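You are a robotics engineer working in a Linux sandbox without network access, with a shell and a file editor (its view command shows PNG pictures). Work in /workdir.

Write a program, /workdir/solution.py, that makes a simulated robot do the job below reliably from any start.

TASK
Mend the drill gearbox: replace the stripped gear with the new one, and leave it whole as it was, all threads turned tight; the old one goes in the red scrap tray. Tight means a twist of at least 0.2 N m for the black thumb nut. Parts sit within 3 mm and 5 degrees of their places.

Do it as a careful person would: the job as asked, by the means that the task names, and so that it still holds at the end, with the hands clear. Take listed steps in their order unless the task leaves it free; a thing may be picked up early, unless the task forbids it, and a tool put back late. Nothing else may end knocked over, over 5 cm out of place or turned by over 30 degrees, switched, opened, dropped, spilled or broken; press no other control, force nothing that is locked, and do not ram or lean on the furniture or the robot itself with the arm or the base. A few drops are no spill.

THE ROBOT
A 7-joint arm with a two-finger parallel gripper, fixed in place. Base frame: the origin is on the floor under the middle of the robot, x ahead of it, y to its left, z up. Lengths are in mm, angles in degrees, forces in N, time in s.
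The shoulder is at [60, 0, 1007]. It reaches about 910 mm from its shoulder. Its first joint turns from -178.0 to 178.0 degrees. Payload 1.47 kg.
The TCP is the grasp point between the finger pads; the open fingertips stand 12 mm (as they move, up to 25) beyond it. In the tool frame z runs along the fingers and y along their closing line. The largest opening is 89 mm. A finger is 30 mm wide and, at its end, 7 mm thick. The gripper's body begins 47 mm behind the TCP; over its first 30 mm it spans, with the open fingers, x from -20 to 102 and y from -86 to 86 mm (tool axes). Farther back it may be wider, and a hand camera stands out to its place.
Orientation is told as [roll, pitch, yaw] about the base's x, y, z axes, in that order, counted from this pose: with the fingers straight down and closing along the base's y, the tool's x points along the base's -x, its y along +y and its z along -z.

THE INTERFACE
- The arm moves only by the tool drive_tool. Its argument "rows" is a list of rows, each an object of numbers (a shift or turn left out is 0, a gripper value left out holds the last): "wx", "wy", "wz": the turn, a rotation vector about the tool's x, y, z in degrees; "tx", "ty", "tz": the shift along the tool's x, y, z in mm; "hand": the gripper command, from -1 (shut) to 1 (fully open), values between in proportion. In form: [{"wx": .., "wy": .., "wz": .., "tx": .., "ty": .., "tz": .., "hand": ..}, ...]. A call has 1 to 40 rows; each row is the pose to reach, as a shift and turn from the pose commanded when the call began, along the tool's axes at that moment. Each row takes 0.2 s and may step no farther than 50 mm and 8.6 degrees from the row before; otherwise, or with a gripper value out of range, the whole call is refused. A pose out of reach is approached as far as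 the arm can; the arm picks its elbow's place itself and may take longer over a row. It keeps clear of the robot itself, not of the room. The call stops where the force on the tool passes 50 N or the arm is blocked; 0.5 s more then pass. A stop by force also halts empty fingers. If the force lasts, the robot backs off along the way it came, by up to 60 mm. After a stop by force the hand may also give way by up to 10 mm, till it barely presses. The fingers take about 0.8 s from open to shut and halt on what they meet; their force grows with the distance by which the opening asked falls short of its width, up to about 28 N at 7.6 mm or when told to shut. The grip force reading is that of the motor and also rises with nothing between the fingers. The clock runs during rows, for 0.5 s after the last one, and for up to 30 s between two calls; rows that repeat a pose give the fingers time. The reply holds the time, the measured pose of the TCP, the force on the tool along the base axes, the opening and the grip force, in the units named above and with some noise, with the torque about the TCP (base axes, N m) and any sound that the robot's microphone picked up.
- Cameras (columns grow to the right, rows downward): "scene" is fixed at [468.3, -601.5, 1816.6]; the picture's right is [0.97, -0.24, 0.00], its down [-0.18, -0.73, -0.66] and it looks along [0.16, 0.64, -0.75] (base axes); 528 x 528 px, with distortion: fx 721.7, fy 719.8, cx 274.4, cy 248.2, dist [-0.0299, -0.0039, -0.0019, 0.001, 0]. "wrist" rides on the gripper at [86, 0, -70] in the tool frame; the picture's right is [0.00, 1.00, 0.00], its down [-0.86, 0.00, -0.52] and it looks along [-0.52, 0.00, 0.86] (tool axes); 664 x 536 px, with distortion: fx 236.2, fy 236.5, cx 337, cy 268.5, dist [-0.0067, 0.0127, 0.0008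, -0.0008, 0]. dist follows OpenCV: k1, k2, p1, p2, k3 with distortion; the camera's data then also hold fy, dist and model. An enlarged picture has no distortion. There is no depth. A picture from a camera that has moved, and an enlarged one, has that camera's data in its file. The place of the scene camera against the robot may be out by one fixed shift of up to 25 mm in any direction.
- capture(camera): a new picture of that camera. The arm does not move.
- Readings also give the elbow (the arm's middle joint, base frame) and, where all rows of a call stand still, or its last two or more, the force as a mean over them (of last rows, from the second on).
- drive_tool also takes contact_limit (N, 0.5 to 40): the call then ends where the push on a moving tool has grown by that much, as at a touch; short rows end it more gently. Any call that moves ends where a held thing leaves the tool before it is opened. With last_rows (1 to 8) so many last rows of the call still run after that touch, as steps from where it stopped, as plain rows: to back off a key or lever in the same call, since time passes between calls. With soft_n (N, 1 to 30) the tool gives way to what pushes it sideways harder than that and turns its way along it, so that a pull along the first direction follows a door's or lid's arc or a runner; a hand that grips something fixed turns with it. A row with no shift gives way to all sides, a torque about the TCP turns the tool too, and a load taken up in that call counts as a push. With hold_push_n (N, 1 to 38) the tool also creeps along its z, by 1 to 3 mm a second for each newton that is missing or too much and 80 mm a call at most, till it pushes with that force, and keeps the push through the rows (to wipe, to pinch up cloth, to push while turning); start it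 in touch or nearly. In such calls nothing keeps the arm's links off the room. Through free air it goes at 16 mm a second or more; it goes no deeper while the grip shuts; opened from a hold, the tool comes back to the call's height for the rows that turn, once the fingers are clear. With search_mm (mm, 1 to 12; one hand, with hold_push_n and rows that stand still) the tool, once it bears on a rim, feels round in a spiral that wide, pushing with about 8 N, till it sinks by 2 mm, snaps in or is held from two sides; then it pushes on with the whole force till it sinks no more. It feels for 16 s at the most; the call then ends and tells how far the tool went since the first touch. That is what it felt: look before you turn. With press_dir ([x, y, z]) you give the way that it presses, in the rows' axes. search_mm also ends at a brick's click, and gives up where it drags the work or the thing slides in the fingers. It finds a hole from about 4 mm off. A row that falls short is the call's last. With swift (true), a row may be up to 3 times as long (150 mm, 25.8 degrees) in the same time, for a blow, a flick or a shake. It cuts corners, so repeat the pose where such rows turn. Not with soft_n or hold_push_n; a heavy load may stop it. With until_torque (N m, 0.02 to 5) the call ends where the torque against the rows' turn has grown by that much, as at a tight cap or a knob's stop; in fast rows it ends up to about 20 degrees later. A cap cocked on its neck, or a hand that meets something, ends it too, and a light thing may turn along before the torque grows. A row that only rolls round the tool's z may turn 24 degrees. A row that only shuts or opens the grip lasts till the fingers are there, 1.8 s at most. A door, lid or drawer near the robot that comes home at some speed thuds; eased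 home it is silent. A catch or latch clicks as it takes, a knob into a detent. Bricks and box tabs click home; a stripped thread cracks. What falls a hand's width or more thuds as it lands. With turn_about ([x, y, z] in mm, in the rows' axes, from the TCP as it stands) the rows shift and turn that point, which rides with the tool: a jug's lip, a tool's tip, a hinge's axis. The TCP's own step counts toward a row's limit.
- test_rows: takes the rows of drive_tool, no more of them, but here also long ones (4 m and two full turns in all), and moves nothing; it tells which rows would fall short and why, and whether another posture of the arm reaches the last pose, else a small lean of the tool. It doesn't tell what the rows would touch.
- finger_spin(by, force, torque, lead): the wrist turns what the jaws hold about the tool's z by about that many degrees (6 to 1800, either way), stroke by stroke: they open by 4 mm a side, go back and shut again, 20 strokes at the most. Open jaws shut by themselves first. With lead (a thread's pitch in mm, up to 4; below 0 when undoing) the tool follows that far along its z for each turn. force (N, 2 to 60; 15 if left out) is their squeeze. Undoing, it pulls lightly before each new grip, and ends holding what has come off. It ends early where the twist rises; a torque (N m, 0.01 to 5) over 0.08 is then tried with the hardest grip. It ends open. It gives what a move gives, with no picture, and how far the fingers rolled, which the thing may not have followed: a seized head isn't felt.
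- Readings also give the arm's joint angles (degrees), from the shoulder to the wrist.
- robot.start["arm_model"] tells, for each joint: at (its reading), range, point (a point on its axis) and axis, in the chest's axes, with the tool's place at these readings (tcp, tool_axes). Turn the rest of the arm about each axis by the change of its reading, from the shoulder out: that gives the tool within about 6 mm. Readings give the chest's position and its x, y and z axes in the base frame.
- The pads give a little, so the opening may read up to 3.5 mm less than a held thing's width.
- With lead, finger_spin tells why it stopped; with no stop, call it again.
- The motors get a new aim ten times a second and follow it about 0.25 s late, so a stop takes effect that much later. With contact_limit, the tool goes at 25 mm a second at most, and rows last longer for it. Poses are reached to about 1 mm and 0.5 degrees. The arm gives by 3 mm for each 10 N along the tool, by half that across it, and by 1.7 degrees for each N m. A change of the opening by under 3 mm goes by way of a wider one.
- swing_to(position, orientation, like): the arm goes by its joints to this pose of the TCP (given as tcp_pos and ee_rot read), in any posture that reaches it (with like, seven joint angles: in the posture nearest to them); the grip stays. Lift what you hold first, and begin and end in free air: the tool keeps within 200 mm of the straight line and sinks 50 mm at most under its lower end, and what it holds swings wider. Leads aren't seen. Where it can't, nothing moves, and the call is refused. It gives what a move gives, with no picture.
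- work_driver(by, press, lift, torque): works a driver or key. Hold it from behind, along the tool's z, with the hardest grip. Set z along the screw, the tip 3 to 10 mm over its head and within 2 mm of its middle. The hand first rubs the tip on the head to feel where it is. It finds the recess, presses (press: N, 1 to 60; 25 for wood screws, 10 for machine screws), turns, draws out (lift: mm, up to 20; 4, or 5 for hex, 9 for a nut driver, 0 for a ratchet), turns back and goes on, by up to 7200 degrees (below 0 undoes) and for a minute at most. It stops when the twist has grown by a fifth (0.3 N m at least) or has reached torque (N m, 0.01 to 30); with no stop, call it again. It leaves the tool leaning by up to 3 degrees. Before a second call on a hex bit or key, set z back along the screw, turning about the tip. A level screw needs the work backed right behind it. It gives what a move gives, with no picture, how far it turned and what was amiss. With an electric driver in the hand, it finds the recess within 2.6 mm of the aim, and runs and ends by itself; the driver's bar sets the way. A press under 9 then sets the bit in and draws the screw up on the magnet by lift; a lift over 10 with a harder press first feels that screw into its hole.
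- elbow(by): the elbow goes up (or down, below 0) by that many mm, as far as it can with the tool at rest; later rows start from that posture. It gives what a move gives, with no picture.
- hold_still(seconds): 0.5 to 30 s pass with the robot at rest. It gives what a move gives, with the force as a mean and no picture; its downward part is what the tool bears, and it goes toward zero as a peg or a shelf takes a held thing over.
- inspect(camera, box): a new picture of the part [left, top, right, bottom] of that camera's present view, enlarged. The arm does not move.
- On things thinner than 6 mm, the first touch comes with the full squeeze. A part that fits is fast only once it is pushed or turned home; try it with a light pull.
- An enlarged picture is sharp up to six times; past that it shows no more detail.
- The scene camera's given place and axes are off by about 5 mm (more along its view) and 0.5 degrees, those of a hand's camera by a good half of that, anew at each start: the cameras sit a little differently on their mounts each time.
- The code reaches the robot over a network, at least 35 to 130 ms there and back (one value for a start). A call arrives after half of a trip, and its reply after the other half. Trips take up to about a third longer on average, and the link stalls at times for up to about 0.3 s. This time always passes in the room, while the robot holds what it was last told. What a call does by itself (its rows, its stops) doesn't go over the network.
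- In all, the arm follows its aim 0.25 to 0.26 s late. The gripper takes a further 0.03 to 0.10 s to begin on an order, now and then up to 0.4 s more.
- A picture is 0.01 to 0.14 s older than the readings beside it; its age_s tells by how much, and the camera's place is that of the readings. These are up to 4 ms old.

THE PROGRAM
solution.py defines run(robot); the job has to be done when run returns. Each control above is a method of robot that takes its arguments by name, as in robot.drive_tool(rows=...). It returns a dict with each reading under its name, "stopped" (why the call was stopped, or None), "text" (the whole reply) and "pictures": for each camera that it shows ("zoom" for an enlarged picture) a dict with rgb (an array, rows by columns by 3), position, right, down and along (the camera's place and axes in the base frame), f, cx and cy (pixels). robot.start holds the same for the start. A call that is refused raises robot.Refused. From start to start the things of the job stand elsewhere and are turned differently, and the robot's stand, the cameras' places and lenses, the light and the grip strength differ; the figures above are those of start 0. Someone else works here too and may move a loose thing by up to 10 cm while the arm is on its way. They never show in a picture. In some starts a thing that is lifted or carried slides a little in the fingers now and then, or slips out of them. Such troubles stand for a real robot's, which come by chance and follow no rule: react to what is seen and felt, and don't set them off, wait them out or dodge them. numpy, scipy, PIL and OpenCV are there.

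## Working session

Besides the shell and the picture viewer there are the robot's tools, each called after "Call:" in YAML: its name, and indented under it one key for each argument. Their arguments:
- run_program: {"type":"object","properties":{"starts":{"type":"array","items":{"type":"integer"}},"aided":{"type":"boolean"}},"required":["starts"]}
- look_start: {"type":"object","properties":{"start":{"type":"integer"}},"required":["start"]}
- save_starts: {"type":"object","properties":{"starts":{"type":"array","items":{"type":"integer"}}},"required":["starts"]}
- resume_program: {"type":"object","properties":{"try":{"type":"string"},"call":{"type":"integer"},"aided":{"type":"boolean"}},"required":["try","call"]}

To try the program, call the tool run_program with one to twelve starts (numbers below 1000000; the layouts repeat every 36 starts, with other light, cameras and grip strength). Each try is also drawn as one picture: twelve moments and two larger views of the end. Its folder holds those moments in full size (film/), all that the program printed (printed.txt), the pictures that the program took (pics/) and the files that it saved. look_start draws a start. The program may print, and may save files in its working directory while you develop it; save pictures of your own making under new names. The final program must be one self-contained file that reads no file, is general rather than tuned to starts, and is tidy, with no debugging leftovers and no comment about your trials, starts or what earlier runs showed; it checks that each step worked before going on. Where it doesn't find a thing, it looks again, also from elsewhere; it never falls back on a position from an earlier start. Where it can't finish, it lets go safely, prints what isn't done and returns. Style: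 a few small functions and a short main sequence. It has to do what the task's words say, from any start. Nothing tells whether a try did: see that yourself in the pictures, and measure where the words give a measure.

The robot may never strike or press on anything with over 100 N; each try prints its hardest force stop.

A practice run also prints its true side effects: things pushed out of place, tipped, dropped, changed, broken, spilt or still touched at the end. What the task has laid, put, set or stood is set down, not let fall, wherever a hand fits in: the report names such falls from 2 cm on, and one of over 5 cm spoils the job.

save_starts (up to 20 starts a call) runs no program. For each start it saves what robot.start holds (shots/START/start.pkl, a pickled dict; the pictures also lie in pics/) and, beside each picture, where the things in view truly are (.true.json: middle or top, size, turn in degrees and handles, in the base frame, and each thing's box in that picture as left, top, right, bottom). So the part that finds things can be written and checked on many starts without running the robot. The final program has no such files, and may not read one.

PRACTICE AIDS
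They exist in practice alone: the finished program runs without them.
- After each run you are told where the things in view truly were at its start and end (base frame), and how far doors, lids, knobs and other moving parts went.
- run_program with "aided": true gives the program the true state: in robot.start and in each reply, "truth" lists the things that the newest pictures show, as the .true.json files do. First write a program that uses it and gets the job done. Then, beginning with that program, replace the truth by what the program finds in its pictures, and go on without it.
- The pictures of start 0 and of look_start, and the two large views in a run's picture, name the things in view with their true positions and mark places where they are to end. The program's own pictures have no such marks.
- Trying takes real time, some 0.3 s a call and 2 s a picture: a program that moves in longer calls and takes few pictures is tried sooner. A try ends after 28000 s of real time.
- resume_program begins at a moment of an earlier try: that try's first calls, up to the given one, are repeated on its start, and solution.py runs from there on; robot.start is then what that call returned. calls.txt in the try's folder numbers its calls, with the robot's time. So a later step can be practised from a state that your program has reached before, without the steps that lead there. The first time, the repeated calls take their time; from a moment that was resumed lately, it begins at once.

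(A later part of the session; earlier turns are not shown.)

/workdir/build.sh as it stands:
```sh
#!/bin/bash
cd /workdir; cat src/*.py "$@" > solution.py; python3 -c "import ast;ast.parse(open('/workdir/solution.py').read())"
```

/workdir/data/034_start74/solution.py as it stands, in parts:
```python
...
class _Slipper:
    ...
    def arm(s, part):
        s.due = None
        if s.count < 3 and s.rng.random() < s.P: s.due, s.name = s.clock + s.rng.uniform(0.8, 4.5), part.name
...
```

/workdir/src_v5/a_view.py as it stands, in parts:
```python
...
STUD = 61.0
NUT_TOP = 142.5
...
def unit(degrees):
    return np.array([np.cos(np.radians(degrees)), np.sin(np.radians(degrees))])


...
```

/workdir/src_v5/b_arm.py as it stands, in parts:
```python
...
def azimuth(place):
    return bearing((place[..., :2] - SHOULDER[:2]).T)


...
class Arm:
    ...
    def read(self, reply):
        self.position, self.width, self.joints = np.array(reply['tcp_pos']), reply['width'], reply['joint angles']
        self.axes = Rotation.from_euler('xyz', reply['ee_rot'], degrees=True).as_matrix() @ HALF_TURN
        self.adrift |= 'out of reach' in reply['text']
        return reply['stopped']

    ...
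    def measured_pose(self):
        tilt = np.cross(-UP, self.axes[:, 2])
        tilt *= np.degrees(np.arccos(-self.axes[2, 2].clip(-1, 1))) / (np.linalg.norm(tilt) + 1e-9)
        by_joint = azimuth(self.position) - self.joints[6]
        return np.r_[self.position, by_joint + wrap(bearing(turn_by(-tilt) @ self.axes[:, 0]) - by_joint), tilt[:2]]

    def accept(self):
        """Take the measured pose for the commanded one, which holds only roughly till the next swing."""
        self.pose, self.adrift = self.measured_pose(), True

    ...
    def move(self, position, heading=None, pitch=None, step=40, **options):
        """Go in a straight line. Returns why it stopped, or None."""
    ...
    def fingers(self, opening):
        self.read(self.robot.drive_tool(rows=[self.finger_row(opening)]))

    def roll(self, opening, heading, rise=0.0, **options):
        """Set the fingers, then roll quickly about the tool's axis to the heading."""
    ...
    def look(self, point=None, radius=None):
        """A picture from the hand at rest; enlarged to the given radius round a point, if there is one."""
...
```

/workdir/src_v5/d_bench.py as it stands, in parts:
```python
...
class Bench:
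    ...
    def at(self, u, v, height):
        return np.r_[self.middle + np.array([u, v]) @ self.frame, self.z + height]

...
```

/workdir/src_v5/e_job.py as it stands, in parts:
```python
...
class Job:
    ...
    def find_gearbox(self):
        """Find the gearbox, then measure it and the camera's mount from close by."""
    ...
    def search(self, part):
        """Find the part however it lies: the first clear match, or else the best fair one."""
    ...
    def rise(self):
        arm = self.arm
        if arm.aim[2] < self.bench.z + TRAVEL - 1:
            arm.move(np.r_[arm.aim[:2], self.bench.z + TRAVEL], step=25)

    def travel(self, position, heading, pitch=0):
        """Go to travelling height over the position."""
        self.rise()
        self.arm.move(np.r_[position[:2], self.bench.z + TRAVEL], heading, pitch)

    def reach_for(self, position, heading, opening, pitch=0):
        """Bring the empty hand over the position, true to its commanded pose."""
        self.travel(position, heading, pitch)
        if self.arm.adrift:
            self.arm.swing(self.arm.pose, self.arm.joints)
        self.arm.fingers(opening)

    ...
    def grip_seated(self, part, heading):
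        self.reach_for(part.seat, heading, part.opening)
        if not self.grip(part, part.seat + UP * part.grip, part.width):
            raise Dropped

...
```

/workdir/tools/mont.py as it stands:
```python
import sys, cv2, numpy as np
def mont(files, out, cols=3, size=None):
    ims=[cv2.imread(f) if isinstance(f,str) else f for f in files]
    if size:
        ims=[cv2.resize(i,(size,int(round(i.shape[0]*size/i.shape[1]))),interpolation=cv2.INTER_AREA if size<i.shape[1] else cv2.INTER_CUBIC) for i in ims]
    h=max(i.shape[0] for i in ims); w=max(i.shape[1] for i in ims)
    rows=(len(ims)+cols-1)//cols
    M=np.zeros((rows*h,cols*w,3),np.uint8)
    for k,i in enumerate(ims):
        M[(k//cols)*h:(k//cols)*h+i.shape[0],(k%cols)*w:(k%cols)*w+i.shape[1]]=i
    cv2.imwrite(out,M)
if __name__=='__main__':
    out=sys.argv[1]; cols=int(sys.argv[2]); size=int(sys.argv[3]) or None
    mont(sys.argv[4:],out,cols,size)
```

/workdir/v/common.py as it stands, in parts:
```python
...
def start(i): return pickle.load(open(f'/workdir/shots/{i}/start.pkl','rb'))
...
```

```bash
cd /workdir && grep -h "finge " runs/049_*/log.txt | sed -E 's/r \[[^]]*\]//; s/q \[[^]]*\]//' | cut -c1-230
```

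```text
      #460 finge 0 {'by': 90, 'torque': 0.3, 'force': 28, 'lead': 1} t 853.2 p [518.9, -364.8, 893.7]  F [-0.2, 1.0, -0.3] Tz 0.03 w 38.5  the twist at the wrist rose to the torque asked for fingers rolled: 17.0 strokes: 2
      #508 finge 0 {'by': 90, 'torque': 0.3, 'force': 28, 'lead': 1} t 969.2 p [640.8, -364.3, 893.7]  F [0.8, 0.7, -0.1] Tz 0.01 w 38.4  the twist at the wrist rose to the torque asked for fingers rolled: 54.0 strokes: 2
      #401 finge 0 {'by': 90, 'torque': 0.3, 'force': 28, 'lead': 1} t 730.8 p [448.1, -420.5, 893.7]  F [-0.8, -0.2, 0.3] Tz -0.01 w 39.0  the twist at the wrist rose to the torque asked for fingers rolled: 11.0 strokes: 2
      #447 finge 0 {'by': 90, 'torque': 0.3, 'force': 28, 'lead': 1} t 832.4 p [534.4, -335.7, 893.3]  F [-0.3, 0.1, 0.2] Tz 0.0 w 38.1   fingers rolled: 90.0 strokes: 2
      #448 finge 0 {'by': 90, 'torque': 0.25, 'force': 28, 'lead': 1} t 844.2 p [534.4, -335.4, 893.2]  F [0.4, 0.7, 0.2] Tz 0.01 w 38.1  the twist at the wrist rose to the torque asked for fingers rolled: 1.0 strokes: 2
      #391 finge 0 {'by': 90, 'torque': 0.3, 'force': 28, 'lead': 1} t 742.3 p [351.0, 519.1, 894.0]  F [-0.5, -0.2, -1.2] Tz 0.05 w 37.9  the twist at the wrist rose to the torque asked for fingers rolled: 27.0 strokes: 2
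      #439 finge 0 {'by': 90, 'torque': 0.3, 'force': 28, 'lead': 1} t 851.4 p [264.6, 605.4, 894.2]  F [0.8, -0.3, -1.5] Tz -0.01 w 38.1  the twist at the wrist rose to the torque asked for fingers rolled: 22.0 strokes: 2
      #330 finge 0 {'by': 90, 'torque': 0.3, 'force': 28, 'lead': 1} t 572.3 p [244.6, 483.2, 893.6]  F [-1.3, -0.1, -0.5] Tz 0.03 w 38.0  the twist at the wrist rose to the torque asked for fingers rolled: 11.0 strokes: 2
      #376 finge 0 {'by': 90, 'torque': 0.3, 'force': 28, 'lead': 1} t 674.4 p [158.4, 570.2, 893.9]  F [0.1, -0.5, 0.0] Tz 0.02 w 38.5  the twist at the wrist rose to the torque asked for fingers rolled: 2.0 strokes: 2
      #533 finge 0 {'by': 90, 'torque': 0.3, 'force': 28, 'lead': 1} t 998.9 p [564.8, 69.3, 893.8]  F [0.1, 0.3, 0.5] Tz -0.01 w 38.9  the twist at the wrist rose to the torque asked for fingers rolled: 43.0 strokes: 2
      #579 finge 0 {'by': 90, 'torque': 0.3, 'force': 28, 'lead': 1} t 1109.0 p [564.9, 191.3, 893.2]  F [0.3, 0.3, 0.0] Tz 0.01 w 39.0  the twist at the wrist rose to the torque asked for fingers rolled: 63.0 strokes: 2
      #319 finge 0 {'by': 90, 'torque': 0.3, 'force': 28, 'lead': 1} t 598.7 p [664.7, 69.3, 894.1]  F [0.0, 0.2, 0.1] Tz 0.0 w 38.4  the twist at the wrist rose to the torque asked for fingers rolled: 2.0 strokes: 2
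      #367 finge 0 {'by': 90, 'torque': 0.3, 'force': 28, 'lead': 1} t 701.7 p [664.8, 191.2, 894.7]  F [0.5, -1.0, -0.5] Tz 0.02 w 39.4  the twist at the wrist rose to the torque asked for fingers rolled: 17.0 strokes: 2
      #318 finge 0 {'by': 90, 'torque': 0.3, 'force': 28, 'lead': 1} t 561.4 p [664.7, 119.4, 893.9]  F [0.4, 0.0, 0.3] Tz 0.0 w 38.0  the twist at the wrist rose to the torque asked for fingers rolled: 2.0 strokes: 2
      #366 finge 0 {'by': 90, 'torque': 0.3, 'force': 28, 'lead': 1} t 667.7 p [663.6, 241.0, 893.7]  F [0.7, -0.1, 0.3] Tz -0.01 w 39.1  the twist at the wrist rose to the torque asked for fingers rolled: 32.0 strokes: 2
      #318 finge 0 {'by': 90, 'torque': 0.3, 'force': 28, 'lead': 1} t 574.6 p [664.5, 169.2, 893.5]  F [0.3, 0.4, -0.7] Tz -0.01 w 37.9  the twist at the wrist rose to the torque asked for fingers rolled: 21.0 strokes: 2
      #366 finge 0 {'by': 90, 'torque': 0.3, 'force': 28, 'lead': 1} t 680.1 p [665.3, 291.5, 893.5]  F [0.2, -0.6, -0.8] Tz -0.01 w 39.2  the twist at the wrist rose to the torque asked for fingers rolled: 31.0 strokes: 2
      #318 finge 0 {'by': 90, 'torque': 0.3, 'force': 28, 'lead': 1} t 568.0 p [527.6, 271.6, 893.9]  F [-0.9, 0.0, -0.1] Tz 0.01 w 39.2  the twist at the wrist rose to the torque asked for fingers rolled: 43.0 strokes: 2
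      #421 finge 0 {'by': 90, 'torque': 0.3, 'force': 28, 'lead': 1} t 785.8 p [441.0, 357.5, 894.1]  F [0.0, 0.0, 0.6] Tz -0.02 w 38.6  the twist at the wrist rose to the torque asked for fingers rolled: 37.0 strokes: 2
      #394 finge 0 {'by': 90, 'torque': 0.3, 'force': 28, 'lead': 1} t 775.8 p [664.9, 169.2, 894.5]  F [-0.5, 0.2, 0.0] Tz -0.01 w 38.0  the twist at the wrist rose to the torque asked for fingers rolled: 1.0 strokes: 2
      #442 finge 0 {'by': 90, 'torque': 0.3, 'force': 28, 'lead': 1} t 881.1 p [664.6, 291.1, 894.3]  F [-0.8, 0.0, -0.4] Tz -0.01 w 37.8  the twist at the wrist rose to the torque asked for fingers rolled: 1.0 strokes: 2
      #319 finge 0 {'by': 90, 'torque': 0.3, 'force': 28, 'lead': 1} t 566.2 p [615.6, 119.0, 893.5]  F [0.0, -0.7, 0.5] Tz -0.02 w 39.2  the twist at the wrist rose to the torque asked for fingers rolled: 11.0 strokes: 2
      #367 finge 0 {'by': 90, 'torque': 0.3, 'force': 28, 'lead': 1} t 671.7 p [615.6, 241.1, 893.2]  F [-0.7, -0.1, 0.0] Tz -0.03 w 38.6   fingers rolled: 90.0 strokes: 3
      #368 finge 0 {'by': 90, 'torque': 0.25, 'force': 28, 'lead': 1} t 693.9 p [615.3, 241.0, 893.2]  F [1.0, 0.1, 0.5] Tz -0.01 w 38.6  the twist at the wrist rose to the torque asked for fingers rolled: 62.0 strokes: 3
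      #605 finge 0 {'by': 90, 'torque': 0.3, 'force': 28, 'lead': 1} t 1159.2 p [614.7, 69.2, 893.5]  F [0.6, -0.7, 0.2] Tz -0.01 w 38.6  the twist at the wrist rose to the torque asked for fingers rolled: 11.0 strokes: 2
      #653 finge 0 {'by': 90, 'torque': 0.3, 'force': 28, 'lead': 1} t 1266.2 p [614.6, 191.2, 893.8]  F [0.1, 0.1, -0.5] Tz -0.01 w 39.0  the twist at the wrist rose to the torque asked for fingers rolled: 31.0 strokes: 2
```

```bash
cd /workdir && cat > dev/check.py <<'EOF'


# ---- practice only: how tight are the nuts at the end of an earlier try ----
def run(robot):
    job = Job(robot); job.find_gearbox(); bench, arm = job.bench, job.arm
    def truth():
        print([(t['centre'], t['yaw'], t.get('tilt')) for t in robot.capture(camera='wrist')['truth'] if t['name'].startswith(('black', 'gearbox cov'))])
    for nut, v in zip(job.nuts, (-STUD, STUD)):
        nut.place = nut.seat = bench.at(0, v, NUT_TOP); nut.axes = np.eye(3)
        job.reach_for(nut.seat, azimuth(nut.seat) + 40, nut.opening); truth()
        job.grip_seated(nut, azimuth(nut.seat) + 40); truth()
        for k in range(7):
            arm.move(arm.aim, arm.heading - 1.0)
            r = robot.hold_still(seconds=0.5)
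            t = [t['yaw'] for t in robot.capture(camera='wrist')['truth'] if t['name'].startswith('black') and np.linalg.norm(np.array(t['centre'][:2]) - nut.seat[:2]) < 9]
            print(k, r['ee_rot'][2], r['wrist_torque'][2], t)
        arm.fingers(nut.opening); nut.held = None; job.rise(); truth()
EOF
./build.sh dev/check.py
```

```text
(no output)
```

Call:
resume_program:
  try: "045_start29"
  call: 395
  aided: true

```text
start 29: the program crashed; ended at 759 s after 2 calls; force stops 0; side effects: none; picture: runs/050_start29/film.png
truly, at the start (base frame, mm): new gear middle [799.0, 74.0, 754.0], turned 7.0 degrees; gearbox cover middle [665.0, 230.0, 858.0], turned -90.0 degrees; black thumb nut middle [665.0, 291.0, 875.0], turned -90.0 degrees; black thumb nut middle [665.0, 169.0, 875.0], turned -90.0 degrees; scrap top [565.0, 50.0, 744.0], turned -87.0 degrees
truly, at the end (base frame, mm): gearbox cover middle [666.0, 231.0, 858.0], turned -90.0 degrees; black thumb nut middle [665.0, 291.0, 876.0], turned -77.0 degrees; black thumb nut middle [665.0, 169.0, 875.0], turned -156.0 degrees; stripped gear middle [561.0, 50.0, 758.0], turned -175.0 degrees; scrap top [565.0, 50.0, 744.0], turned -87.0 degrees; red scrap tray middle [565.0, 50.0, 752.0], turned -87.0 degrees; dry cell middle [590.0, -110.0, 765.0], turned -65.0 degrees
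Traceback (most recent call last):
  File "solution.py", line 1209, in run
    job = Job(robot); job.find_gearbox(); bench, arm = job.bench, job.arm
                      ~~~~~~~~~~~~~~~~^^
  File "solution.py", line 812, in find_gearbox
    for score, middle, axis in self.guesses():
                               ~~~~~~~~~~~~^^
  File "solution.py", line 801, in guesses
    yield spot_gearbox(View(self.robot.start['pictures']['scene']), *anywhere)
                            ~~~~~~~~~~~~~~~~~~~~~~~~~~~~^^^^^^^^^
KeyError: 'scene'
```

```bash
cd /workdir && python3 - <<'EOF'
s=open('dev/check.py').read()
if 'capture(camera=c)' not in s:
    s=s.replace("def run(robot):\n","def run(robot):\n    robot.start['pictures'] = {c: robot.capture(camera=c)['pictures'][c] for c in ('scene', 'wrist')}\n")
open('dev/check.py','w').write(s)
EOF
cat dev/check.py | head -8; ./build.sh dev/check.py; diff -rq src src_v5 && echo src_same
```

```text
# ---- practice only: how tight are the nuts at the end of an earlier try ----
def run(robot):
    robot.start['pictures'] = {c: robot.capture(camera=c)['pictures'][c] for c in ('scene', 'wrist')}
    job = Job(robot); job.find_gearbox(); bench, arm = job.bench, job.arm
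    def truth():
        print([(t['centre'], t['yaw'], t.get('tilt')) for t in robot.capture(camera='wrist')['truth'] if t['name'].startswith(('black', 'gearbox cov'))])
src_same
```

Call:
resume_program:
  try: "045_start29"
  call: 395
  aided: true

```text
start 29: the program ran to its end; ended at 859 s after 97 calls; force stops 0; side effects: none; picture: runs/051_start29/film.png
truly, at the start (base frame, mm): new gear middle [799.0, 74.0, 754.0], turned 7.0 degrees; gearbox cover middle [665.0, 230.0, 858.0], turned -90.0 degrees; black thumb nut middle [665.0, 291.0, 875.0], turned -90.0 degrees; black thumb nut middle [665.0, 169.0, 875.0], turned -90.0 degrees; scrap top [565.0, 50.0, 744.0], turned -87.0 degrees
truly, at the end (base frame, mm): gearbox cover middle [666.0, 231.0, 858.0], turned -90.0 degrees; black thumb nut middle [665.0, 291.0, 876.0], turned -78.0 degrees; black thumb nut middle [665.0, 169.0, 875.0], turned -156.0 degrees; stripped gear middle [561.0, 50.0, 758.0], turned -175.0 degrees; scrap top [565.0, 50.0, 744.0], turned -87.0 degrees; red scrap tray middle [565.0, 50.0, 752.0], turned -87.0 degrees; gearbox leaflet middle [954.0, 148.0, 873.0], turned -89.0 degrees; dry cell middle [680.0, -105.0, 765.0], turned -90.0 degrees; blue tray middle [620.0, 680.0, 760.0], turned -90.0 degrees
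[([666.0, 231.0, 858.0], -90.0, 0), ([665.0, 291.0, 876.0], -77.0, 0), ([665.0, 169.0, 875.0], -156.0, 0)]
[([666.0, 231.0, 858.0], -90.0, 0), ([665.0, 291.0, 876.0], -77.0, 0), ([665.0, 169.0, 875.0], -156.0, 0)]
0 -125.0 0.11 [-156.0]
1 -126.0 0.15 [-156.0]
2 -127.1 0.11 [-156.0]
3 -128.2 0.13 [-156.0]
4 -129.1 0.05 [-156.0]
5 -130.1 0.03 [-156.0]
6 -131.1 0.03 [-156.0]
[([666.0, 231.0, 858.0], -90.0, 0), ([665.0, 291.0, 876.0], -77.0, 0), ([665.0, 169.0, 875.0], -156.0, 0)]
[([666.0, 231.0, 858.0], -90.0, 0), ([665.0, 291.0, 876.0], -77.0, 0), ([665.0, 169.0, 875.0], -156.0, 0)]
[([666.0, 231.0, 858.0], -90.0, 0), ([665.0, 291.0, 876.0], -77.0, 0), ([665.0, 169.0, 875.0], -156.0, 0)]
0 -115.5 0.01 [-77.0]
1 -116.1 0.03 [-77.0]
2 -117.2 0.0 [-77.0]
3 -118.2 -0.02 [-77.0]
4 -119.2 0.01 [-77.0]
5 -120.2 0.05 [-77.0]
6 -121.2 0.05 [-78.0]
[([666.0, 231.0, 858.0], -90.0, 0), ([665.0, 291.0, 876.0], -78.0, 0), ([665.0, 169.0, 875.0], -156.0, 0)]
```

```bash
cd /workdir && cat > dev/check.py <<'EOF'


# ---- practice only: how tight are the nuts at the end of an earlier try ----
def run(robot):
    robot.start['pictures'] = {c: robot.capture(camera=c)['pictures'][c] for c in ('scene', 'wrist')}
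    job = Job(robot); job.find_gearbox(); bench, arm = job.bench, job.arm
    def truth(nut):
        return [(t['centre'][2], t['yaw']) for t in robot.capture(camera='wrist')['truth'] if t['name'].startswith('black') and np.linalg.norm(np.array(t['centre'][:2]) - nut.seat[:2]) < 9]
    for nut, v in zip(job.nuts, (-STUD, STUD)):
        nut.place = nut.seat = bench.at(0, v, NUT_TOP); nut.axes = np.eye(3)
        f = azimuth(nut.seat)
        job.grip_seated(nut, f + 60); print('nut', v, truth(nut), arm.width)
        for torque in (0.15, 0.2, 0.2):
            h = arm.heading
            s = arm.move(arm.aim, h - 60, until_torque=torque); print(' twist', torque, (s or '')[:60], round(arm.measured_pose()[3] - h), truth(nut))
            arm.roll(nut.opening, f + 60); arm.fingers(0)
        arm.roll(nut.opening, f)
        for torque in (0.2, 0.25, 0.3, 0.3):
            r = robot.finger_spin(by=90, torque=torque, force=28, lead=1); arm.read(r); arm.accept()
            print(' spin', torque, r['stopped'], [l for l in r['text'].split('\n') if l.startswith(('fingers rolled', 'strokes'))], truth(nut))
        arm.fingers(nut.opening); nut.held = None; job.rise()
EOF
./build.sh dev/check.py
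```

```text
(no output)
```

Call:
resume_program:
  try: "045_start29"
  call: 395
  aided: true

```text
start 29: the program ran to its end; ended at 949 s after 92 calls; force stops 0; side effects: none; picture: runs/052_start29/film.png
truly, at the start (base frame, mm): new gear middle [799.0, 74.0, 754.0], turned 7.0 degrees; gearbox cover middle [665.0, 230.0, 858.0], turned -90.0 degrees; black thumb nut middle [665.0, 291.0, 875.0], turned -90.0 degrees; black thumb nut middle [665.0, 169.0, 875.0], turned -90.0 degrees; scrap top [565.0, 50.0, 744.0], turned -87.0 degrees
truly, at the end (base frame, mm): gearbox cover middle [666.0, 231.0, 858.0], turned -90.0 degrees; black thumb nut middle [665.0, 291.0, 875.0], turned -84.0 degrees; black thumb nut middle [665.0, 169.0, 875.0], turned -156.0 degrees; stripped gear middle [561.0, 50.0, 758.0], turned -175.0 degrees; scrap top [565.0, 50.0, 744.0], turned -87.0 degrees; red scrap tray middle [565.0, 50.0, 752.0], turned -87.0 degrees; gearbox leaflet middle [954.0, 148.0, 873.0], turned -89.0 degrees; dry cell middle [680.0, -105.0, 765.0], turned -90.0 degrees; blue tray middle [620.0, 680.0, 760.0], turned -90.0 degrees; dry cell middle [590.0, -110.0, 765.0], turned -65.0 degrees
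nut -61.0 [(875.0, -156.0)] 25.5
 twist 0.15 stopped in row 3: the torque grew by the amount asked; the c -6 [(875.0, -156.0)]
 twist 0.2 stopped in row 3: the torque grew by the amount asked; the c -7 [(875.0, -156.0)]
 twist 0.2 stopped in row 3: the torque grew by the amount asked; the c -7 [(875.0, -156.0)]
 spin 0.2 the twist at the wrist rose to the torque asked for ['fingers rolled: 2.0', 'strokes: 2'] [(875.0, -156.0)]
 spin 0.25 the twist at the wrist rose to the torque asked for ['fingers rolled: 1.0', 'strokes: 2'] [(875.0, -156.0)]
 spin 0.3 None ['fingers rolled: 90.0', 'strokes: 2'] [(875.0, -156.0)]
 spin 0.3 None ['fingers rolled: 90.0', 'strokes: 2'] [(875.0, -156.0)]
nut 61.0 [(876.0, -77.0)] 25.4
 twist 0.15 stopped in row 2: the torque grew by the amount asked; the c 0 [(876.0, -78.0)]
 twist 0.2 stopped in row 2: the torque grew by the amount asked; the c -3 [(876.0, -81.0)]
 twist 0.2 stopped in row 2: the torque grew by the amount asked; the c -2 [(876.0, -80.0)]
 spin 0.2 the twist at the wrist rose to the torque asked for ['fingers rolled: 2.0', 'strokes: 2'] [(875.0, -84.0)]
 spin 0.25 the twist at the wrist rose to the torque asked for ['fingers rolled: 1.0', 'strokes: 2'] [(875.0, -84.0)]
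 spin 0.3 None ['fingers rolled: 90.0', 'strokes: 2'] [(875.0, -84.0)]
 spin 0.3 the twist at the wrist rose to the torque asked for ['fingers rolled: 21.0', 'strokes: 2'] [(875.0, -84.0)]
```

```bash
cd /workdir && cat > dev/check.py <<'EOF'


# ---- practice only: twist against angle of a nut ----
def run(robot):
    job = Job(robot); job.find_gearbox(); bench, arm = job.bench, job.arm
    def full(nut):
        return [t for t in robot.capture(camera='wrist')['truth'] if t['name'].startswith('black') and np.linalg.norm(np.array(t['centre'][:2]) - nut.seat[:2]) < 9]
    def truth(nut):
        return [(t['centre'][2], t['yaw']) for t in full(nut)]
    def spin(by, torque, force=28):
        r = robot.finger_spin(by=by, torque=torque, force=force, lead=1 if by > 0 else -1); arm.read(r); arm.accept()
        print(' spin', by, torque, (r['stopped'] or '-')[:45], [l[-12:] for l in r['text'].split('\n') if l.startswith(('fingers rolled', 'strokes'))], truth(nut))
    nut = job.nuts[1]
    nut.place = nut.seat = bench.at(0, STUD, NUT_TOP); nut.axes = np.eye(3)
    f = azimuth(nut.seat)
    job.grip_seated(nut, f); print(full(nut), arm.width)
    for torque in (0.1, 0.2, 0.3): spin(90, torque)
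    arm.fingers(0); arm.move(arm.aim, arm.heading + 60); print('undone', truth(nut))
    line = []
    for k in range(24):
        r = robot.drive_tool(rows=[dict(wz=3.0)]); arm.read(r)
        line.append((round(r['ee_rot'][2]), r['wrist_torque'][2], *truth(nut)[0]))
    print(' '.join(f'{a}:{b}:{c:.0f}:{d:.0f}' for a, b, c, d in line))
    arm.accept(); arm.move(arm.aim, arm.heading + 60); print('undone', truth(nut))
    for torque in (0.05, 0.1, 0.15, 0.2, 0.25, 0.3, 0.3): spin(90, torque)
    arm.fingers(nut.opening); nut.held = None; job.rise()
EOF
./build.sh dev/check.py
```

```text
(no output)
```

Call:
run_program:
  starts: [29,0]
  aided: true

```text
start 29: the program ran to its end; ended at 204 s after 110 calls; force stops 0; side effects: none; picture: runs/053_start29/film.png
truly, at the start (base frame, mm): new gear middle [799.0, 74.0, 754.0], turned 7.0 degrees; gearbox cover middle [665.0, 230.0, 858.0], turned -90.0 degrees; black thumb nut middle [665.0, 291.0, 875.0], turned -90.0 degrees; black thumb nut middle [665.0, 169.0, 875.0], turned -90.0 degrees; scrap top [565.0, 50.0, 744.0], turned -87.0 degrees
truly, at the end (base frame, mm): new gear middle [799.0, 74.0, 754.0], turned 7.0 degrees; gearbox cover middle [665.0, 230.0, 858.0], turned -90.0 degrees; black thumb nut middle [665.0, 291.0, 875.0], turned -124.0 degrees; black thumb nut middle [665.0, 169.0, 875.0], turned -90.0 degrees; scrap top [565.0, 50.0, 744.0], turned -87.0 degrees; red scrap tray middle [565.0, 50.0, 752.0], turned -87.0 degrees; gearbox leaflet middle [954.0, 148.0, 873.0], turned -89.0 degrees; dry cell middle [680.0, -105.0, 765.0], turned -90.0 degrees; blue tray middle [620.0, 680.0, 760.0], turned -90.0 degrees; dry cell middle [590.0, -110.0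, 765.0], turned -65.0 degrees
[{'name': 'black thumb nut', 'centre': [665.0, 291.0, 875.0], 'size': [26.0, 26.0, 15.0], 'yaw': -90.0, 'tilt': 0, 'foot_top_z': [868.0, 883.0]}] 26.0
 spin 90 0.1 the twist at the wrist rose to the torque ask [' rolled: 2.0', 'strokes: 2'] [(875.0, -98.0)]
 spin 90 0.2 the twist at the wrist rose to the torque ask ['rolled: 17.0', 'strokes: 2'] [(875.0, -108.0)]
 spin 90 0.3 the twist at the wrist rose to the torque ask [' rolled: 2.0', 'strokes: 2'] [(875.0, -120.0)]
undone [(876.0, -62.0)]
-139:-0.01:876:-65 -142:0.02:876:-68 -145:0.03:876:-71 -148:0.0:876:-74 -151:0.03:875:-77 -154:0.05:875:-80 -157:0.03:875:-83 -160:0.07:875:-86 -163:0.11:875:-89 -166:0.09:875:-91 -168:0.09:875:-94 -172:0.04:875:-97 -174:0.07:875:-100 -178:0.07:875:-103 180:0.2:875:-106 177:0.17:875:-109 174:0.18:875:-111 171:0.18:875:-114 168:0.15:875:-116 165:0.25:875:-118 162:0.27:875:-120 159:0.33:875:-122 156:0.18:875:-123 153:0.16:875:-124
undone [(876.0, -75.0)]
 spin 90 0.05 the twist at the wrist rose to the torque ask [' rolled: 2.0', 'strokes: 2'] [(875.0, -84.0)]
 spin 90 0.1 the twist at the wrist rose to the torque ask [' rolled: 2.0', 'strokes: 2'] [(875.0, -95.0)]
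 spin 90 0.15 the twist at the wrist rose to the torque ask [' rolled: 2.0', 'strokes: 2'] [(875.0, -102.0)]
 spin 90 0.2 the twist at the wrist rose to the torque ask [' rolled: 2.0', 'strokes: 2'] [(875.0, -109.0)]
 spin 90 0.25 the twist at the wrist rose to the torque ask [' rolled: 1.0', 'strokes: 2'] [(875.0, -120.0)]
 spin 90 0.3 the twist at the wrist rose to the torque ask [' rolled: 1.0', 'strokes: 2'] [(875.0, -123.0)]
 spin 90 0.3 - ['rolled: 90.0', 'strokes: 2'] [(875.0, -124.0)]

start 0: the program ran to its end; ended at 203 s after 110 calls; force stops 0; side effects: none; picture: runs/053_start0/film.png
truly, at the start (base frame, mm): new gear middle [606.0, 314.0, 754.0], turned -102.0 degrees; gearbox cover middle [715.0, 180.0, 858.0], turned -90.0 degrees; black thumb nut middle [715.0, 241.0, 875.0], turned -90.0 degrees; black thumb nut middle [715.0, 119.0, 875.0], turned -90.0 degrees; scrap top [615.0, 0.0, 744.0], turned -87.0 degrees; red scrap tray middle [615.0, 0.0, 752.0], turned -87.0 degrees
truly, at the end (base frame, mm): new gear middle [606.0, 314.0, 754.0], turned -102.0 degrees; gearbox cover middle [715.0, 180.0, 858.0], turned -90.0 degrees; black thumb nut middle [715.0, 241.0, 875.0], turned -126.0 degrees; black thumb nut middle [715.0, 119.0, 875.0], turned -90.0 degrees; scrap top [615.0, 0.0, 744.0], turned -87.0 degrees; gearbox leaflet middle [943.0, 119.0, 873.0], turned -73.0 degrees; red scrap tray middle [615.0, 0.0, 752.0], turned -87.0 degrees; dry cell middle [730.0, -155.0, 765.0], turned -90.0 degrees; blue tray middle [670.0, 630.0, 760.0], turned -90.0 degrees; dry cell middle [640.0, -160.0, 765.0], turned -65.0 degrees
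[{'name': 'black thumb nut', 'centre': [715.0, 241.0, 875.0], 'size': [26.0, 26.0, 15.0], 'yaw': -90.0, 'tilt': 0, 'foot_top_z': [868.0, 883.0]}] 25.5
 spin 90 0.1 the twist at the wrist rose to the torque ask [' rolled: 2.0', 'strokes: 2'] [(875.0, -94.0)]
 spin 90 0.2 the twist at the wrist rose to the torque ask [' rolled: 2.0', 'strokes: 2'] [(875.0, -108.0)]
 spin 90 0.3 the twist at the wrist rose to the torque ask [' rolled: 1.0', 'strokes: 2'] [(875.0, -118.0)]
undone [(876.0, -58.0)]
-136:0.04:876:-61 -140:0.04:876:-64 -142:-0.01:876:-67 -145:0.01:876:-70 -148:0.04:876:-73 -152:-0.01:875:-76 -154:0.03:875:-79 -158:0.02:875:-82 -160:0.06:875:-85 -164:0.05:875:-88 -167:0.06:875:-91 -170:0.05:875:-94 -172:0.13:875:-97 -176:0.13:875:-100 -178:0.13:875:-103 179:0.12:875:-106 176:0.18:875:-109 173:0.17:875:-111 170:0.16:875:-114 167:0.22:875:-117 164:0.24:875:-120 161:0.35:875:-122 158:0.35:875:-124 155:0.34:875:-126
undone [(876.0, -72.0)]
 spin 90 0.05 the twist at the wrist rose to the torque ask ['rolled: 11.0', 'strokes: 2'] [(875.0, -89.0)]
 spin 90 0.1 the twist at the wrist rose to the torque ask [' rolled: 2.0', 'strokes: 2'] [(875.0, -95.0)]
 spin 90 0.15 the twist at the wrist rose to the torque ask [' rolled: 2.0', 'strokes: 2'] [(875.0, -103.0)]
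 spin 90 0.2 the twist at the wrist rose to the torque ask [' rolled: 2.0', 'strokes: 2'] [(875.0, -107.0)]
 spin 90 0.25 the twist at the wrist rose to the torque ask [' rolled: 2.0', 'strokes: 2'] [(875.0, -115.0)]
 spin 90 0.3 the twist at the wrist rose to the torque ask [' rolled: 2.0', 'strokes: 2'] [(875.0, -124.0)]
 spin 90 0.3 the twist at the wrist rose to the torque ask [' rolled: 1.0', 'strokes: 2'] [(875.0, -126.0)]
```

```bash
cd /workdir && cat > dev/check.py <<'EOF'


# ---- practice only: twist against angle of the nuts at the end of an earlier try ----
def run(robot):
    robot.start['pictures'] = {c: robot.capture(camera=c)['pictures'][c] for c in ('scene', 'wrist')}
    job = Job(robot); job.find_gearbox(); bench, arm = job.bench, job.arm
    def truth(nut):
        return [(t['centre'][2], t['yaw']) for t in robot.capture(camera='wrist')['truth'] if t['name'].startswith('black') and np.linalg.norm(np.array(t['centre'][:2]) - nut.seat[:2]) < 9]
    for nut, v in zip(job.nuts, (STUD, -STUD)):
        nut.place = nut.seat = bench.at(0, v, NUT_TOP); nut.axes = np.eye(3)
        job.grip_seated(nut, azimuth(nut.seat)); print('nut', v, truth(nut))
        arm.move(arm.aim, arm.heading + 75); print('undone', truth(nut))
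        line = []
        for k in range(28):
            r = robot.drive_tool(rows=[dict(wz=3.0)]); arm.read(r)
            line.append((r['wrist_torque'][2], *truth(nut)[0]))
        print(' '.join(f'{d:.0f}:{b}:{c % 10:.0f}' for b, c, d in line))
        arm.accept(); arm.fingers(nut.opening); nut.held = None; job.rise()
EOF
./build.sh dev/check.py
```

```text
(no output)
```

Call:
resume_program:
  try: "045_start29"
  call: 395
  aided: true

```text
start 29: the program ran to its end; ended at 882 s after 164 calls; force stops 0; side effects: none; picture: runs/054_start29/film.png
truly, at the start (base frame, mm): new gear middle [799.0, 74.0, 754.0], turned 7.0 degrees; gearbox cover middle [665.0, 230.0, 858.0], turned -90.0 degrees; black thumb nut middle [665.0, 291.0, 875.0], turned -90.0 degrees; black thumb nut middle [665.0, 169.0, 875.0], turned -90.0 degrees; scrap top [565.0, 50.0, 744.0], turned -87.0 degrees
truly, at the end (base frame, mm): gearbox cover middle [666.0, 231.0, 858.0], turned -90.0 degrees; black thumb nut middle [665.0, 291.0, 875.0], turned -84.0 degrees; black thumb nut middle [665.0, 169.0, 875.0], turned -156.0 degrees; stripped gear middle [561.0, 50.0, 758.0], turned -175.0 degrees; scrap top [565.0, 50.0, 744.0], turned -87.0 degrees; red scrap tray middle [565.0, 50.0, 752.0], turned -87.0 degrees; gearbox leaflet middle [954.0, 148.0, 873.0], turned -89.0 degrees; dry cell middle [680.0, -105.0, 765.0], turned -90.0 degrees; dry cell middle [590.0, -110.0, 765.0], turned -65.0 degrees; lamp handle middle [730.0, -190.0, 794.0], turned -78.0 degrees; lamp head middle [575.0, -200.0, 758.0], turned 90.0 degrees
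nut 61.0 [(876.0, -77.0)]
undone [(876.0, -3.0)]
-6:0.1:6 -9:0.11:6 -12:0.1:6 -15:0.12:6 -18:0.05:6 -21:0.08:6 -24:0.07:6 -27:-0.01:6 -30:0.08:6 -33:0.05:6 -36:0.09:6 -39:0.12:6 -42:0.08:6 -44:0.14:6 -47:0.13:6 -50:0.0:6 -53:0.09:6 -56:0.13:6 -59:0.07:6 -62:0.07:6 -65:0.12:6 -68:0.13:6 -71:0.18:6 -74:0.12:6 -77:0.15:6 -79:0.19:6 -82:0.17:5 -84:0.29:5
nut -61.0 [(875.0, -156.0)]
undone [(875.0, -156.0)]
-156:0.2:5 -156:0.17:5 -156:0.13:5 -156:0.07:5 -156:0.06:5 -156:0.15:5 -156:0.23:5 -156:0.32:5 -156:0.37:5 -156:0.28:5 -156:0.21:5 -156:0.22:5 -156:0.1:5 -156:0.19:5 -156:0.08:5 -156:0.05:5 -156:0.18:5 -156:0.31:5 -156:0.32:5 -156:0.23:5 -156:0.25:5 -156:0.13:5 -156:0.11:5 -156:0.13:5 -156:0.12:5 -156:0.1:5 -156:0.21:5 -156:0.32:5
```

```bash
cd /workdir && cat > dev/check.py <<'EOF'


# ---- practice only: twist against angle of the nuts at the end of an earlier try ----
def run(robot):
    robot.start['pictures'] = {c: robot.capture(camera=c)['pictures'][c] for c in ('scene', 'wrist')}
    job = Job(robot); job.find_gearbox(); bench, arm = job.bench, job.arm
    print('bench z', bench.z, bench.middle)
    def truth(nut):
        T = robot.capture(camera='wrist')['truth']
        return [(t['centre'][2], t['yaw']) for t in T if t['name'].startswith('black') and np.linalg.norm(np.array(t['centre'][:2]) - nut.seat[:2]) < 9], [t for t in T if t['name'].startswith('gearbox cov')]
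    def side(tag):
        for k, v in enumerate((STUD, -STUD)):
            heading = bench.out + 180 * np.sign(v) * 0.72
            job.travel(bench.at(0, v, 0), heading); arm.fingers(89)
            p = bench.at(0, v, 175) + np.r_[20 * unit(heading), 0]
            arm.move(p, heading, -20)
            cv2.imwrite(f'side_{tag}_{k}.png', np.uint8(arm.look(bench.at(0, v, 128), 22).rgb[..., ::-1])); job.rise()
    side('a')
    for nut, v in zip(job.nuts, (STUD, -STUD)):
        nut.place = nut.seat = bench.at(0, v, NUT_TOP); nut.axes = np.eye(3); f = azimuth(nut.seat)
        job.grip_seated(nut, f - 120); print('nut', v, truth(nut))
        for stroke in range(2):
            line = []
            for k in range(12):
                r = robot.drive_tool(rows=[dict(wz=-7.0 * j, tz=-7 * j / 360) for j in (1, 2, 3)]); arm.read(r)
                line.append((r['wrist_torque'][2], r['ft_force'][2], *truth(nut)[0][0]))
            print(' '.join(f'{d:.0f}:{b}:F{F:.0f}' for b, F, c, d in line), [(t['centre'], t['yaw'], t['foot_top_z']) for t in truth(nut)[1]])
            arm.accept(); arm.roll(nut.opening, f - 120); arm.fingers(0)
        arm.fingers(nut.opening); nut.held = None; job.rise()
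    side('b')
EOF
./build.sh dev/check.py
```

```text
(no output)
```

Call:
resume_program:
  try: "045_start29"
  call: 395
  aided: true

```text
start 29: the program ran to its end; ended at 959 s after 184 calls; force stops 0; side effects: none; picture: runs/055_start29/film.png
truly, at the start (base frame, mm): new gear middle [799.0, 74.0, 754.0], turned 7.0 degrees; gearbox cover middle [665.0, 230.0, 858.0], turned -90.0 degrees; black thumb nut middle [665.0, 291.0, 875.0], turned -90.0 degrees; black thumb nut middle [665.0, 169.0, 875.0], turned -90.0 degrees; scrap top [565.0, 50.0, 744.0], turned -87.0 degrees
truly, at the end (base frame, mm): gearbox cover middle [666.0, 231.0, 859.0], turned -90.0 degrees; black thumb nut middle [665.0, 291.0, 877.0], turned 65.0 degrees; black thumb nut middle [665.0, 169.0, 875.0], turned -147.0 degrees; stripped gear middle [561.0, 50.0, 758.0], turned -175.0 degrees; scrap top [565.0, 50.0, 744.0], turned -87.0 degrees; red scrap tray middle [565.0, 50.0, 752.0], turned -87.0 degrees; dry cell middle [680.0, -105.0, 765.0], turned -90.0 degrees; gearbox leaflet middle [954.0, 148.0, 873.0], turned -89.0 degrees; dry cell middle [590.0, -110.0, 765.0], turned -65.0 degrees; lamp handle middle [730.0, -190.0, 794.0], turned -78.0 degrees; lamp head middle [575.0, -200.0, 758.0], turned 90.0 degrees
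bench z 741.9716327606649 [664.85450648 230.56411057]
nut 61.0 ([(876.0, -77.0)], [{'name': 'gearbox cover', 'centre': [666.0, 231.0, 858.0], 'size': [144.0, 70.0, 56.0], 'yaw': -90.0, 'tilt': 0, 'foot_top_z': [830.0, 886.0]}])
-56:-0.06:F-3 -36:-0.04:F-3 -15:-0.07:F-3 6:-0.07:F-4 27:-0.04:F-4 48:-0.07:F-3 69:0.0:F-5 90:-0.1:F-4 111:-0.04:F-4 132:0.0:F-6 153:-0.04:F-6 174:0.01:F-5 [([666.0, 231.0, 858.0], -90.0, [830.0, 887.0])]
-165:0.02:F1 -144:0.0:F1 -123:-0.03:F-1 -102:-0.02:F-1 -81:-0.01:F0 -61:0.04:F0 -39:-0.1:F2 -19:-0.1:F0 2:-0.04:F0 23:0.0:F1 44:-0.06:F-0 65:0.0:F-0 [([666.0, 231.0, 859.0], -90.0, [830.0, 887.0])]
nut -61.0 ([(875.0, -156.0)], [{'name': 'gearbox cover', 'centre': [666.0, 231.0, 859.0], 'size': [144.0, 70.0, 56.0], 'yaw': -90.0, 'tilt': 1, 'foot_top_z': [830.0, 887.0]}])
-155:-0.13:F-0 -155:-0.11:F1 -155:-0.22:F0 -154:-0.18:F0 -154:-0.01:F-4 -154:-0.18:F-6 -153:-0.2:F-6 -153:-0.12:F-5 -153:-0.2:F-5 -152:-0.35:F-6 -152:-0.09:F-6 -151:-0.18:F-6 [([665.0, 231.0, 859.0], -90.0, [830.0, 888.0])]
-151:-0.02:F2 -151:-0.16:F1 -150:-0.22:F-0 -150:-0.05:F0 -150:-0.15:F0 -149:-0.26:F0 -149:0.04:F0 -149:-0.12:F0 -148:-0.18:F-0 -148:-0.13:F0 -148:-0.09:F0 -147:-0.22:F0 [([665.0, 231.0, 859.0], -90.0, [830.0, 888.0])]
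```

```bash
cd /workdir && ls runs/055_start29/ && python3 tools/mont.py v/m.png 2 560 runs/055_start29/side_a_0.png runs/055_start29/side_a_1.png runs/055_start29/side_b_0.png runs/055_start29/side_b_1.png; ls runs/045_start29/pics | tr '\n' ' ' | cut -c1-1500; echo; sed -n 270,322p runs/045_start29/calls.txt | awk '{printf "%s %s %s; ", $1,$2,$4}'
```

```text
calls.txt
film
film.png
pics
printed.txt
side_a_0.png
side_a_1.png
side_b_0.png
side_b_1.png
solution.py
000_scene.json 000_scene.png 000_wrist.json 000_wrist.png 008_wrist.json 008_wrist.png 012_zoom.json 012_zoom.png 016_zoom.json 016_zoom.png 019_zoom.json 019_zoom.png 023_zoom.json 023_zoom.png 026_zoom.json 026_zoom.png 030_zoom.json 030_zoom.png 033_zoom.json 033_zoom.png 042_wrist.json 042_wrist.png 046_wrist.json 046_wrist.png 049_wrist.json 049_wrist.png 053_zoom.json 053_zoom.png 057_zoom.json 057_zoom.png 060_zoom.json 060_zoom.png 064_zoom.json 064_zoom.png 161_zoom.json 161_zoom.png 201_wrist.json 201_wrist.png 212_zoom.json 212_zoom.png 233_zoom.json 233_zoom.png 237_zoom.json 237_zoom.png 245_zoom.json 245_zoom.png 254_zoom.json 254_zoom.png 258_zoom.json 258_zoom.png 262_zoom.json 262_zoom.png 271_zoom.json 271_zoom.png 279_zoom.json 279_zoom.png 283_zoom.json 283_zoom.png 287_zoom.json 287_zoom.png 296_zoom.json 296_zoom.png 304_zoom.json 304_zoom.png 309_zoom.json 309_zoom.png 313_zoom.json 313_zoom.png 321_zoom.json 321_zoom.png 330_zoom.json 330_zoom.png 335_zoom.json 335_zoom.png 339_zoom.json 339_zoom.png 343_zoom.json 343_zoom.png 353_zoom.json 353_zoom.png 392_zoom.json 392_zoom.png 396_zoom.json 396_zoom.png 400_zoom.json 400_zoom.png 408_zoom.json 408_zoom.png 443_zoom.json 443_zoom.png 

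270 480.7 drive_tool; 271 481.8 hold_still; 272 481.9 inspect; 273 482.8 drive_tool; 274 485.4 drive_tool; 275 487.1 drive_tool; 276 489.3 drive_tool; 277 491.5 drive_tool; 278 492.7 drive_tool; 279 494.1 hold_still; 280 494.2 inspect; 281 495.0 drive_tool; 282 498.2 drive_tool; 283 499.7 drive_tool; 284 501.1 drive_tool; 285 501.9 drive_tool; 286 502.7 drive_tool; 287 503.9 hold_still; 288 504.0 inspect; 289 507.2 drive_tool; 290 510.2 drive_tool; 291 511.1 drive_tool; 292 512.2 hold_still; 293 512.3 inspect; 294 514.3 drive_tool; 295 515.8 drive_tool; 296 516.9 hold_still; 297 517.0 inspect; 298 518.8 drive_tool; 299 520.3 drive_tool; 300 521.4 hold_still; 301 521.5 inspect; 302 522.6 drive_tool; 303 524.0 drive_tool; 304 525.3 drive_tool; 305 527.6 drive_tool; 306 531.2 drive_tool; 307 534.9 drive_tool; 308 535.9 drive_tool; 309 537.0 hold_still; 310 537.1 inspect; 311 538.0 drive_tool; 312 539.9 drive_tool; 313 542.5 drive_tool; 314 543.3 drive_tool; 315 544.8 drive_tool; 316 545.7 drive_tool; 317 549.0 drive_tool; 318 552.0 drive_tool; 319 555.0 drive_tool; 320 558.0 drive_tool; 321 561.2 drive_tool; 322 564.5 drive_tool; 
```

View /workdir/v/m.png

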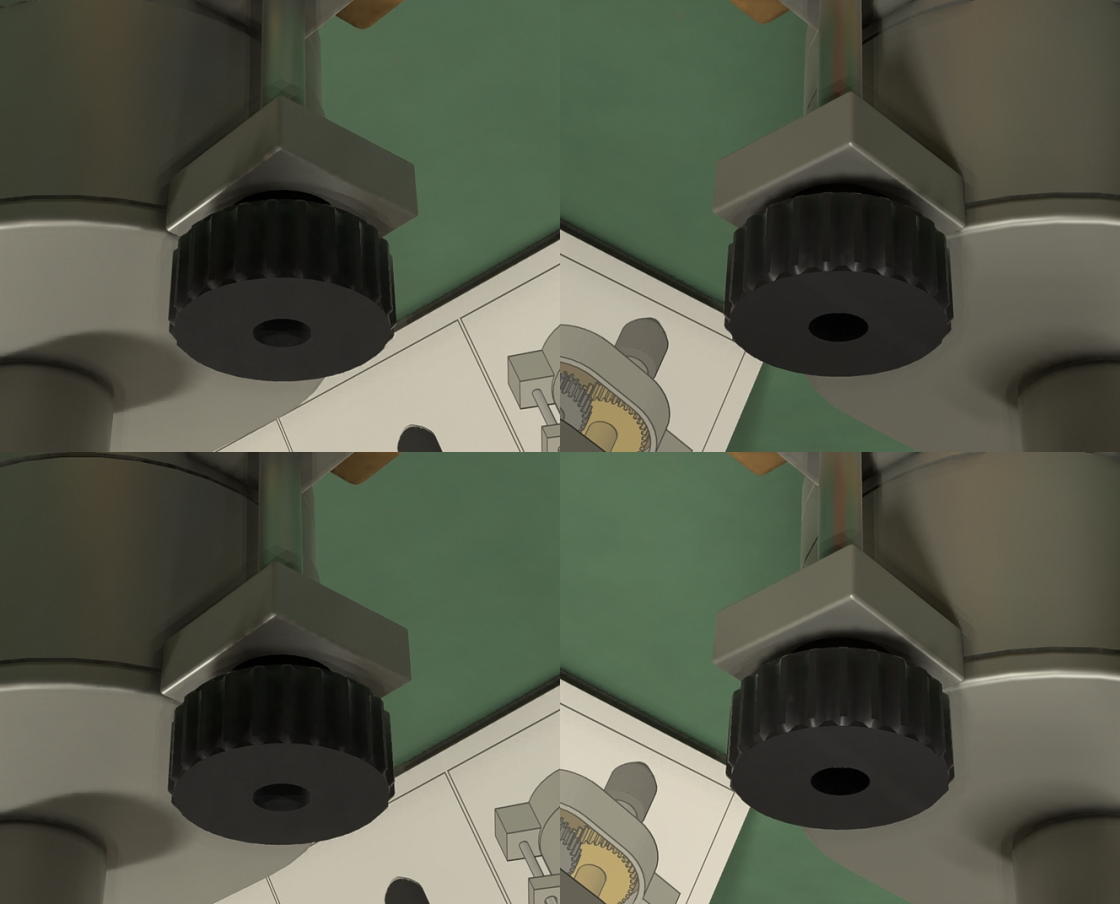

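```bash
cd /workdir && cat > tools/nutlog.py <<'EOF'
import sys,re,glob
for d in sorted(glob.glob(f'/workdir/runs/{sys.argv[1]}_*')):
    L=open(d+'/log.txt').read().split('\n'); out=[]; on=False; last=None; tight=False
    for l in L:
        if '= calibrate' in l: out.append('z'+l.split(',')[-1].strip(' )').replace('np.float64(','')[:6])
        if '> close_gearbox' in l: on=True
        if not on: continue
        t=re.search(r"\('gearbox cove', \[(.*?)\], (\S+), (\w+)\)",l)
        if t:
            c=f"({t[1].replace('.0','').replace(' ','')} t{t[3]})"
            if c!=last and 850<float(t[1].split(',')[2])<865: out.append(c)
            last=c
        if '> tighten' in l: out.append('| T'); n=0; tight=True
        if tight and 'until_torque' in l:
            n+=1
            if 'torque grew' in l: out.append(f'{n}:r'+re.search(r'row (\d+)',l)[1])
        m=re.search(r'fingers rolled: (\d+)',l)
        if m: out.append('s'+m[1])
    print(d[-7:],' '.join(out))
EOF
python3 tools/nutlog.py 049; python3 tools/nutlog.py 044
```

```text
start56 z739.93 (581,-366,858 t0) | T 10:r7 s17 (579,-366,861 t3) | T 10:r3 s54 (581,-366,858 t0)
start57 z740.19 (492,-378,858 t0) | T 10:r6 s11 (491,-379,860 t2) | T 9:r11 s90 s1 (492,-378,858 t0)
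start58 z741.04 (308,562,858 t0) | T 10:r5 s27 (308,561,858 t0) | T 10:r4 s22 (308,562,858 t0)
start59 z740.08 (201,527,858 t0) | T 10:r5 s11 (203,527,860 t2) | T 9:r11 s2 (202,528,858 t0)
start60 z739.71 (566,131,858 t0) | T 10:r6 s43 (566,130,861 t3) | T 9:r11 s63 (566,131,858 t0)
start61 z740.88 (665,130,858 t0) | T 10:r5 s2 (665,129,858 t1) | T 10:r3 s17 (665,130,858 t0)
start62 z740.18 (665,180,858 t0) | T 10:r5 s2 (665,179,859 t1) | T 10:r3 s32 (665,180,858 t0)
start63 z739.83 (665,230,858 t0) | T 10:r5 s21 (666,229,859 t1) | T 10:r3 s31 (666,230,858 t0)
start64 z739.93 (484,315,858 t0) | T 10:r5 s43 (485,314,861 t3) (484,315,860 t2) | T 9:r11 s37 (484,315,858 t0)
start65 z740.74 (666,229,858 t0) | T 10:r4 s1 | T 10:r4 s1
start66 z739.70 (615,180,858 t0) | T 10:r4 s11 (616,179,858 t0) | T 10:r4 s90 s62
start67 z739.72 (615,130,858 t0) | T 10:r5 s11 (615,129,859 t2) | T 10:r3 s31 (615,130,858 t0)
tart145 z740.30 (716,129,858 t0) | T 10:r4 s1 | T 10:r3 s1
tart146 z739.92 (666,230,858 t0) | T 10:r5 s11 (666,229,860 t2) | T 10:r3 s32 (666,230,858 t0)
tart147 z739.93 (665,231,858 t0) | T 10:r6 s8 (665,230,861 t3) | T 9:r9 s90 s2 (665,231,858 t0)
tart148 z740.32 (615,81,858 t0) | T 10:r6 s90 s2 (616,79,860 t2) | T 9:r11 s90 s90 s2 (616,81,858 t0)
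tart149 z740.22 (615,180,858 t0) | T 10:r5 s11 (615,179,860 t2) | T 9:r11 s29 (615,180,858 t0)
tart150 z740.23 (415,530,858 t0) | T 10:r5 s11 (415,529,859 t1) | T 10:r4 s21 (415,530,858 t0)
tart152 z740.32 (566,81,858 t0) | T 10:r5 s11 (566,79,860 t2) | T 9:r11 s31 (566,80,858 t0)
tart153 z740.55 (565,280,858 t0) | T 10:r5 s11 (566,279,859 t2) | T 9:r11 s90 s21 (566,280,858 t0)
tart154 z740.25 (565,-320,858 t0) | T 10:r5 s11 (565,-321,859 t2) | T 10:r3 s12 (566,-320,858 t0)
tart155 z740.31 (565,231,858 t0) | T 10:r5 s11 (565,229,860 t2) | T 10:r3 s1 (566,231,858 t0)
tart156 z740.40 (616,130,858 t0) | T 10:r5 s2 (616,129,860 t2) | T 10:r3 s1 (616,130,858 t0)
tart188 z739.68 (565,80,858 t0) | T 10:r5 s34 (565,80,861 t3) | T 10:r3 s21 (565,81,858 t0)
```

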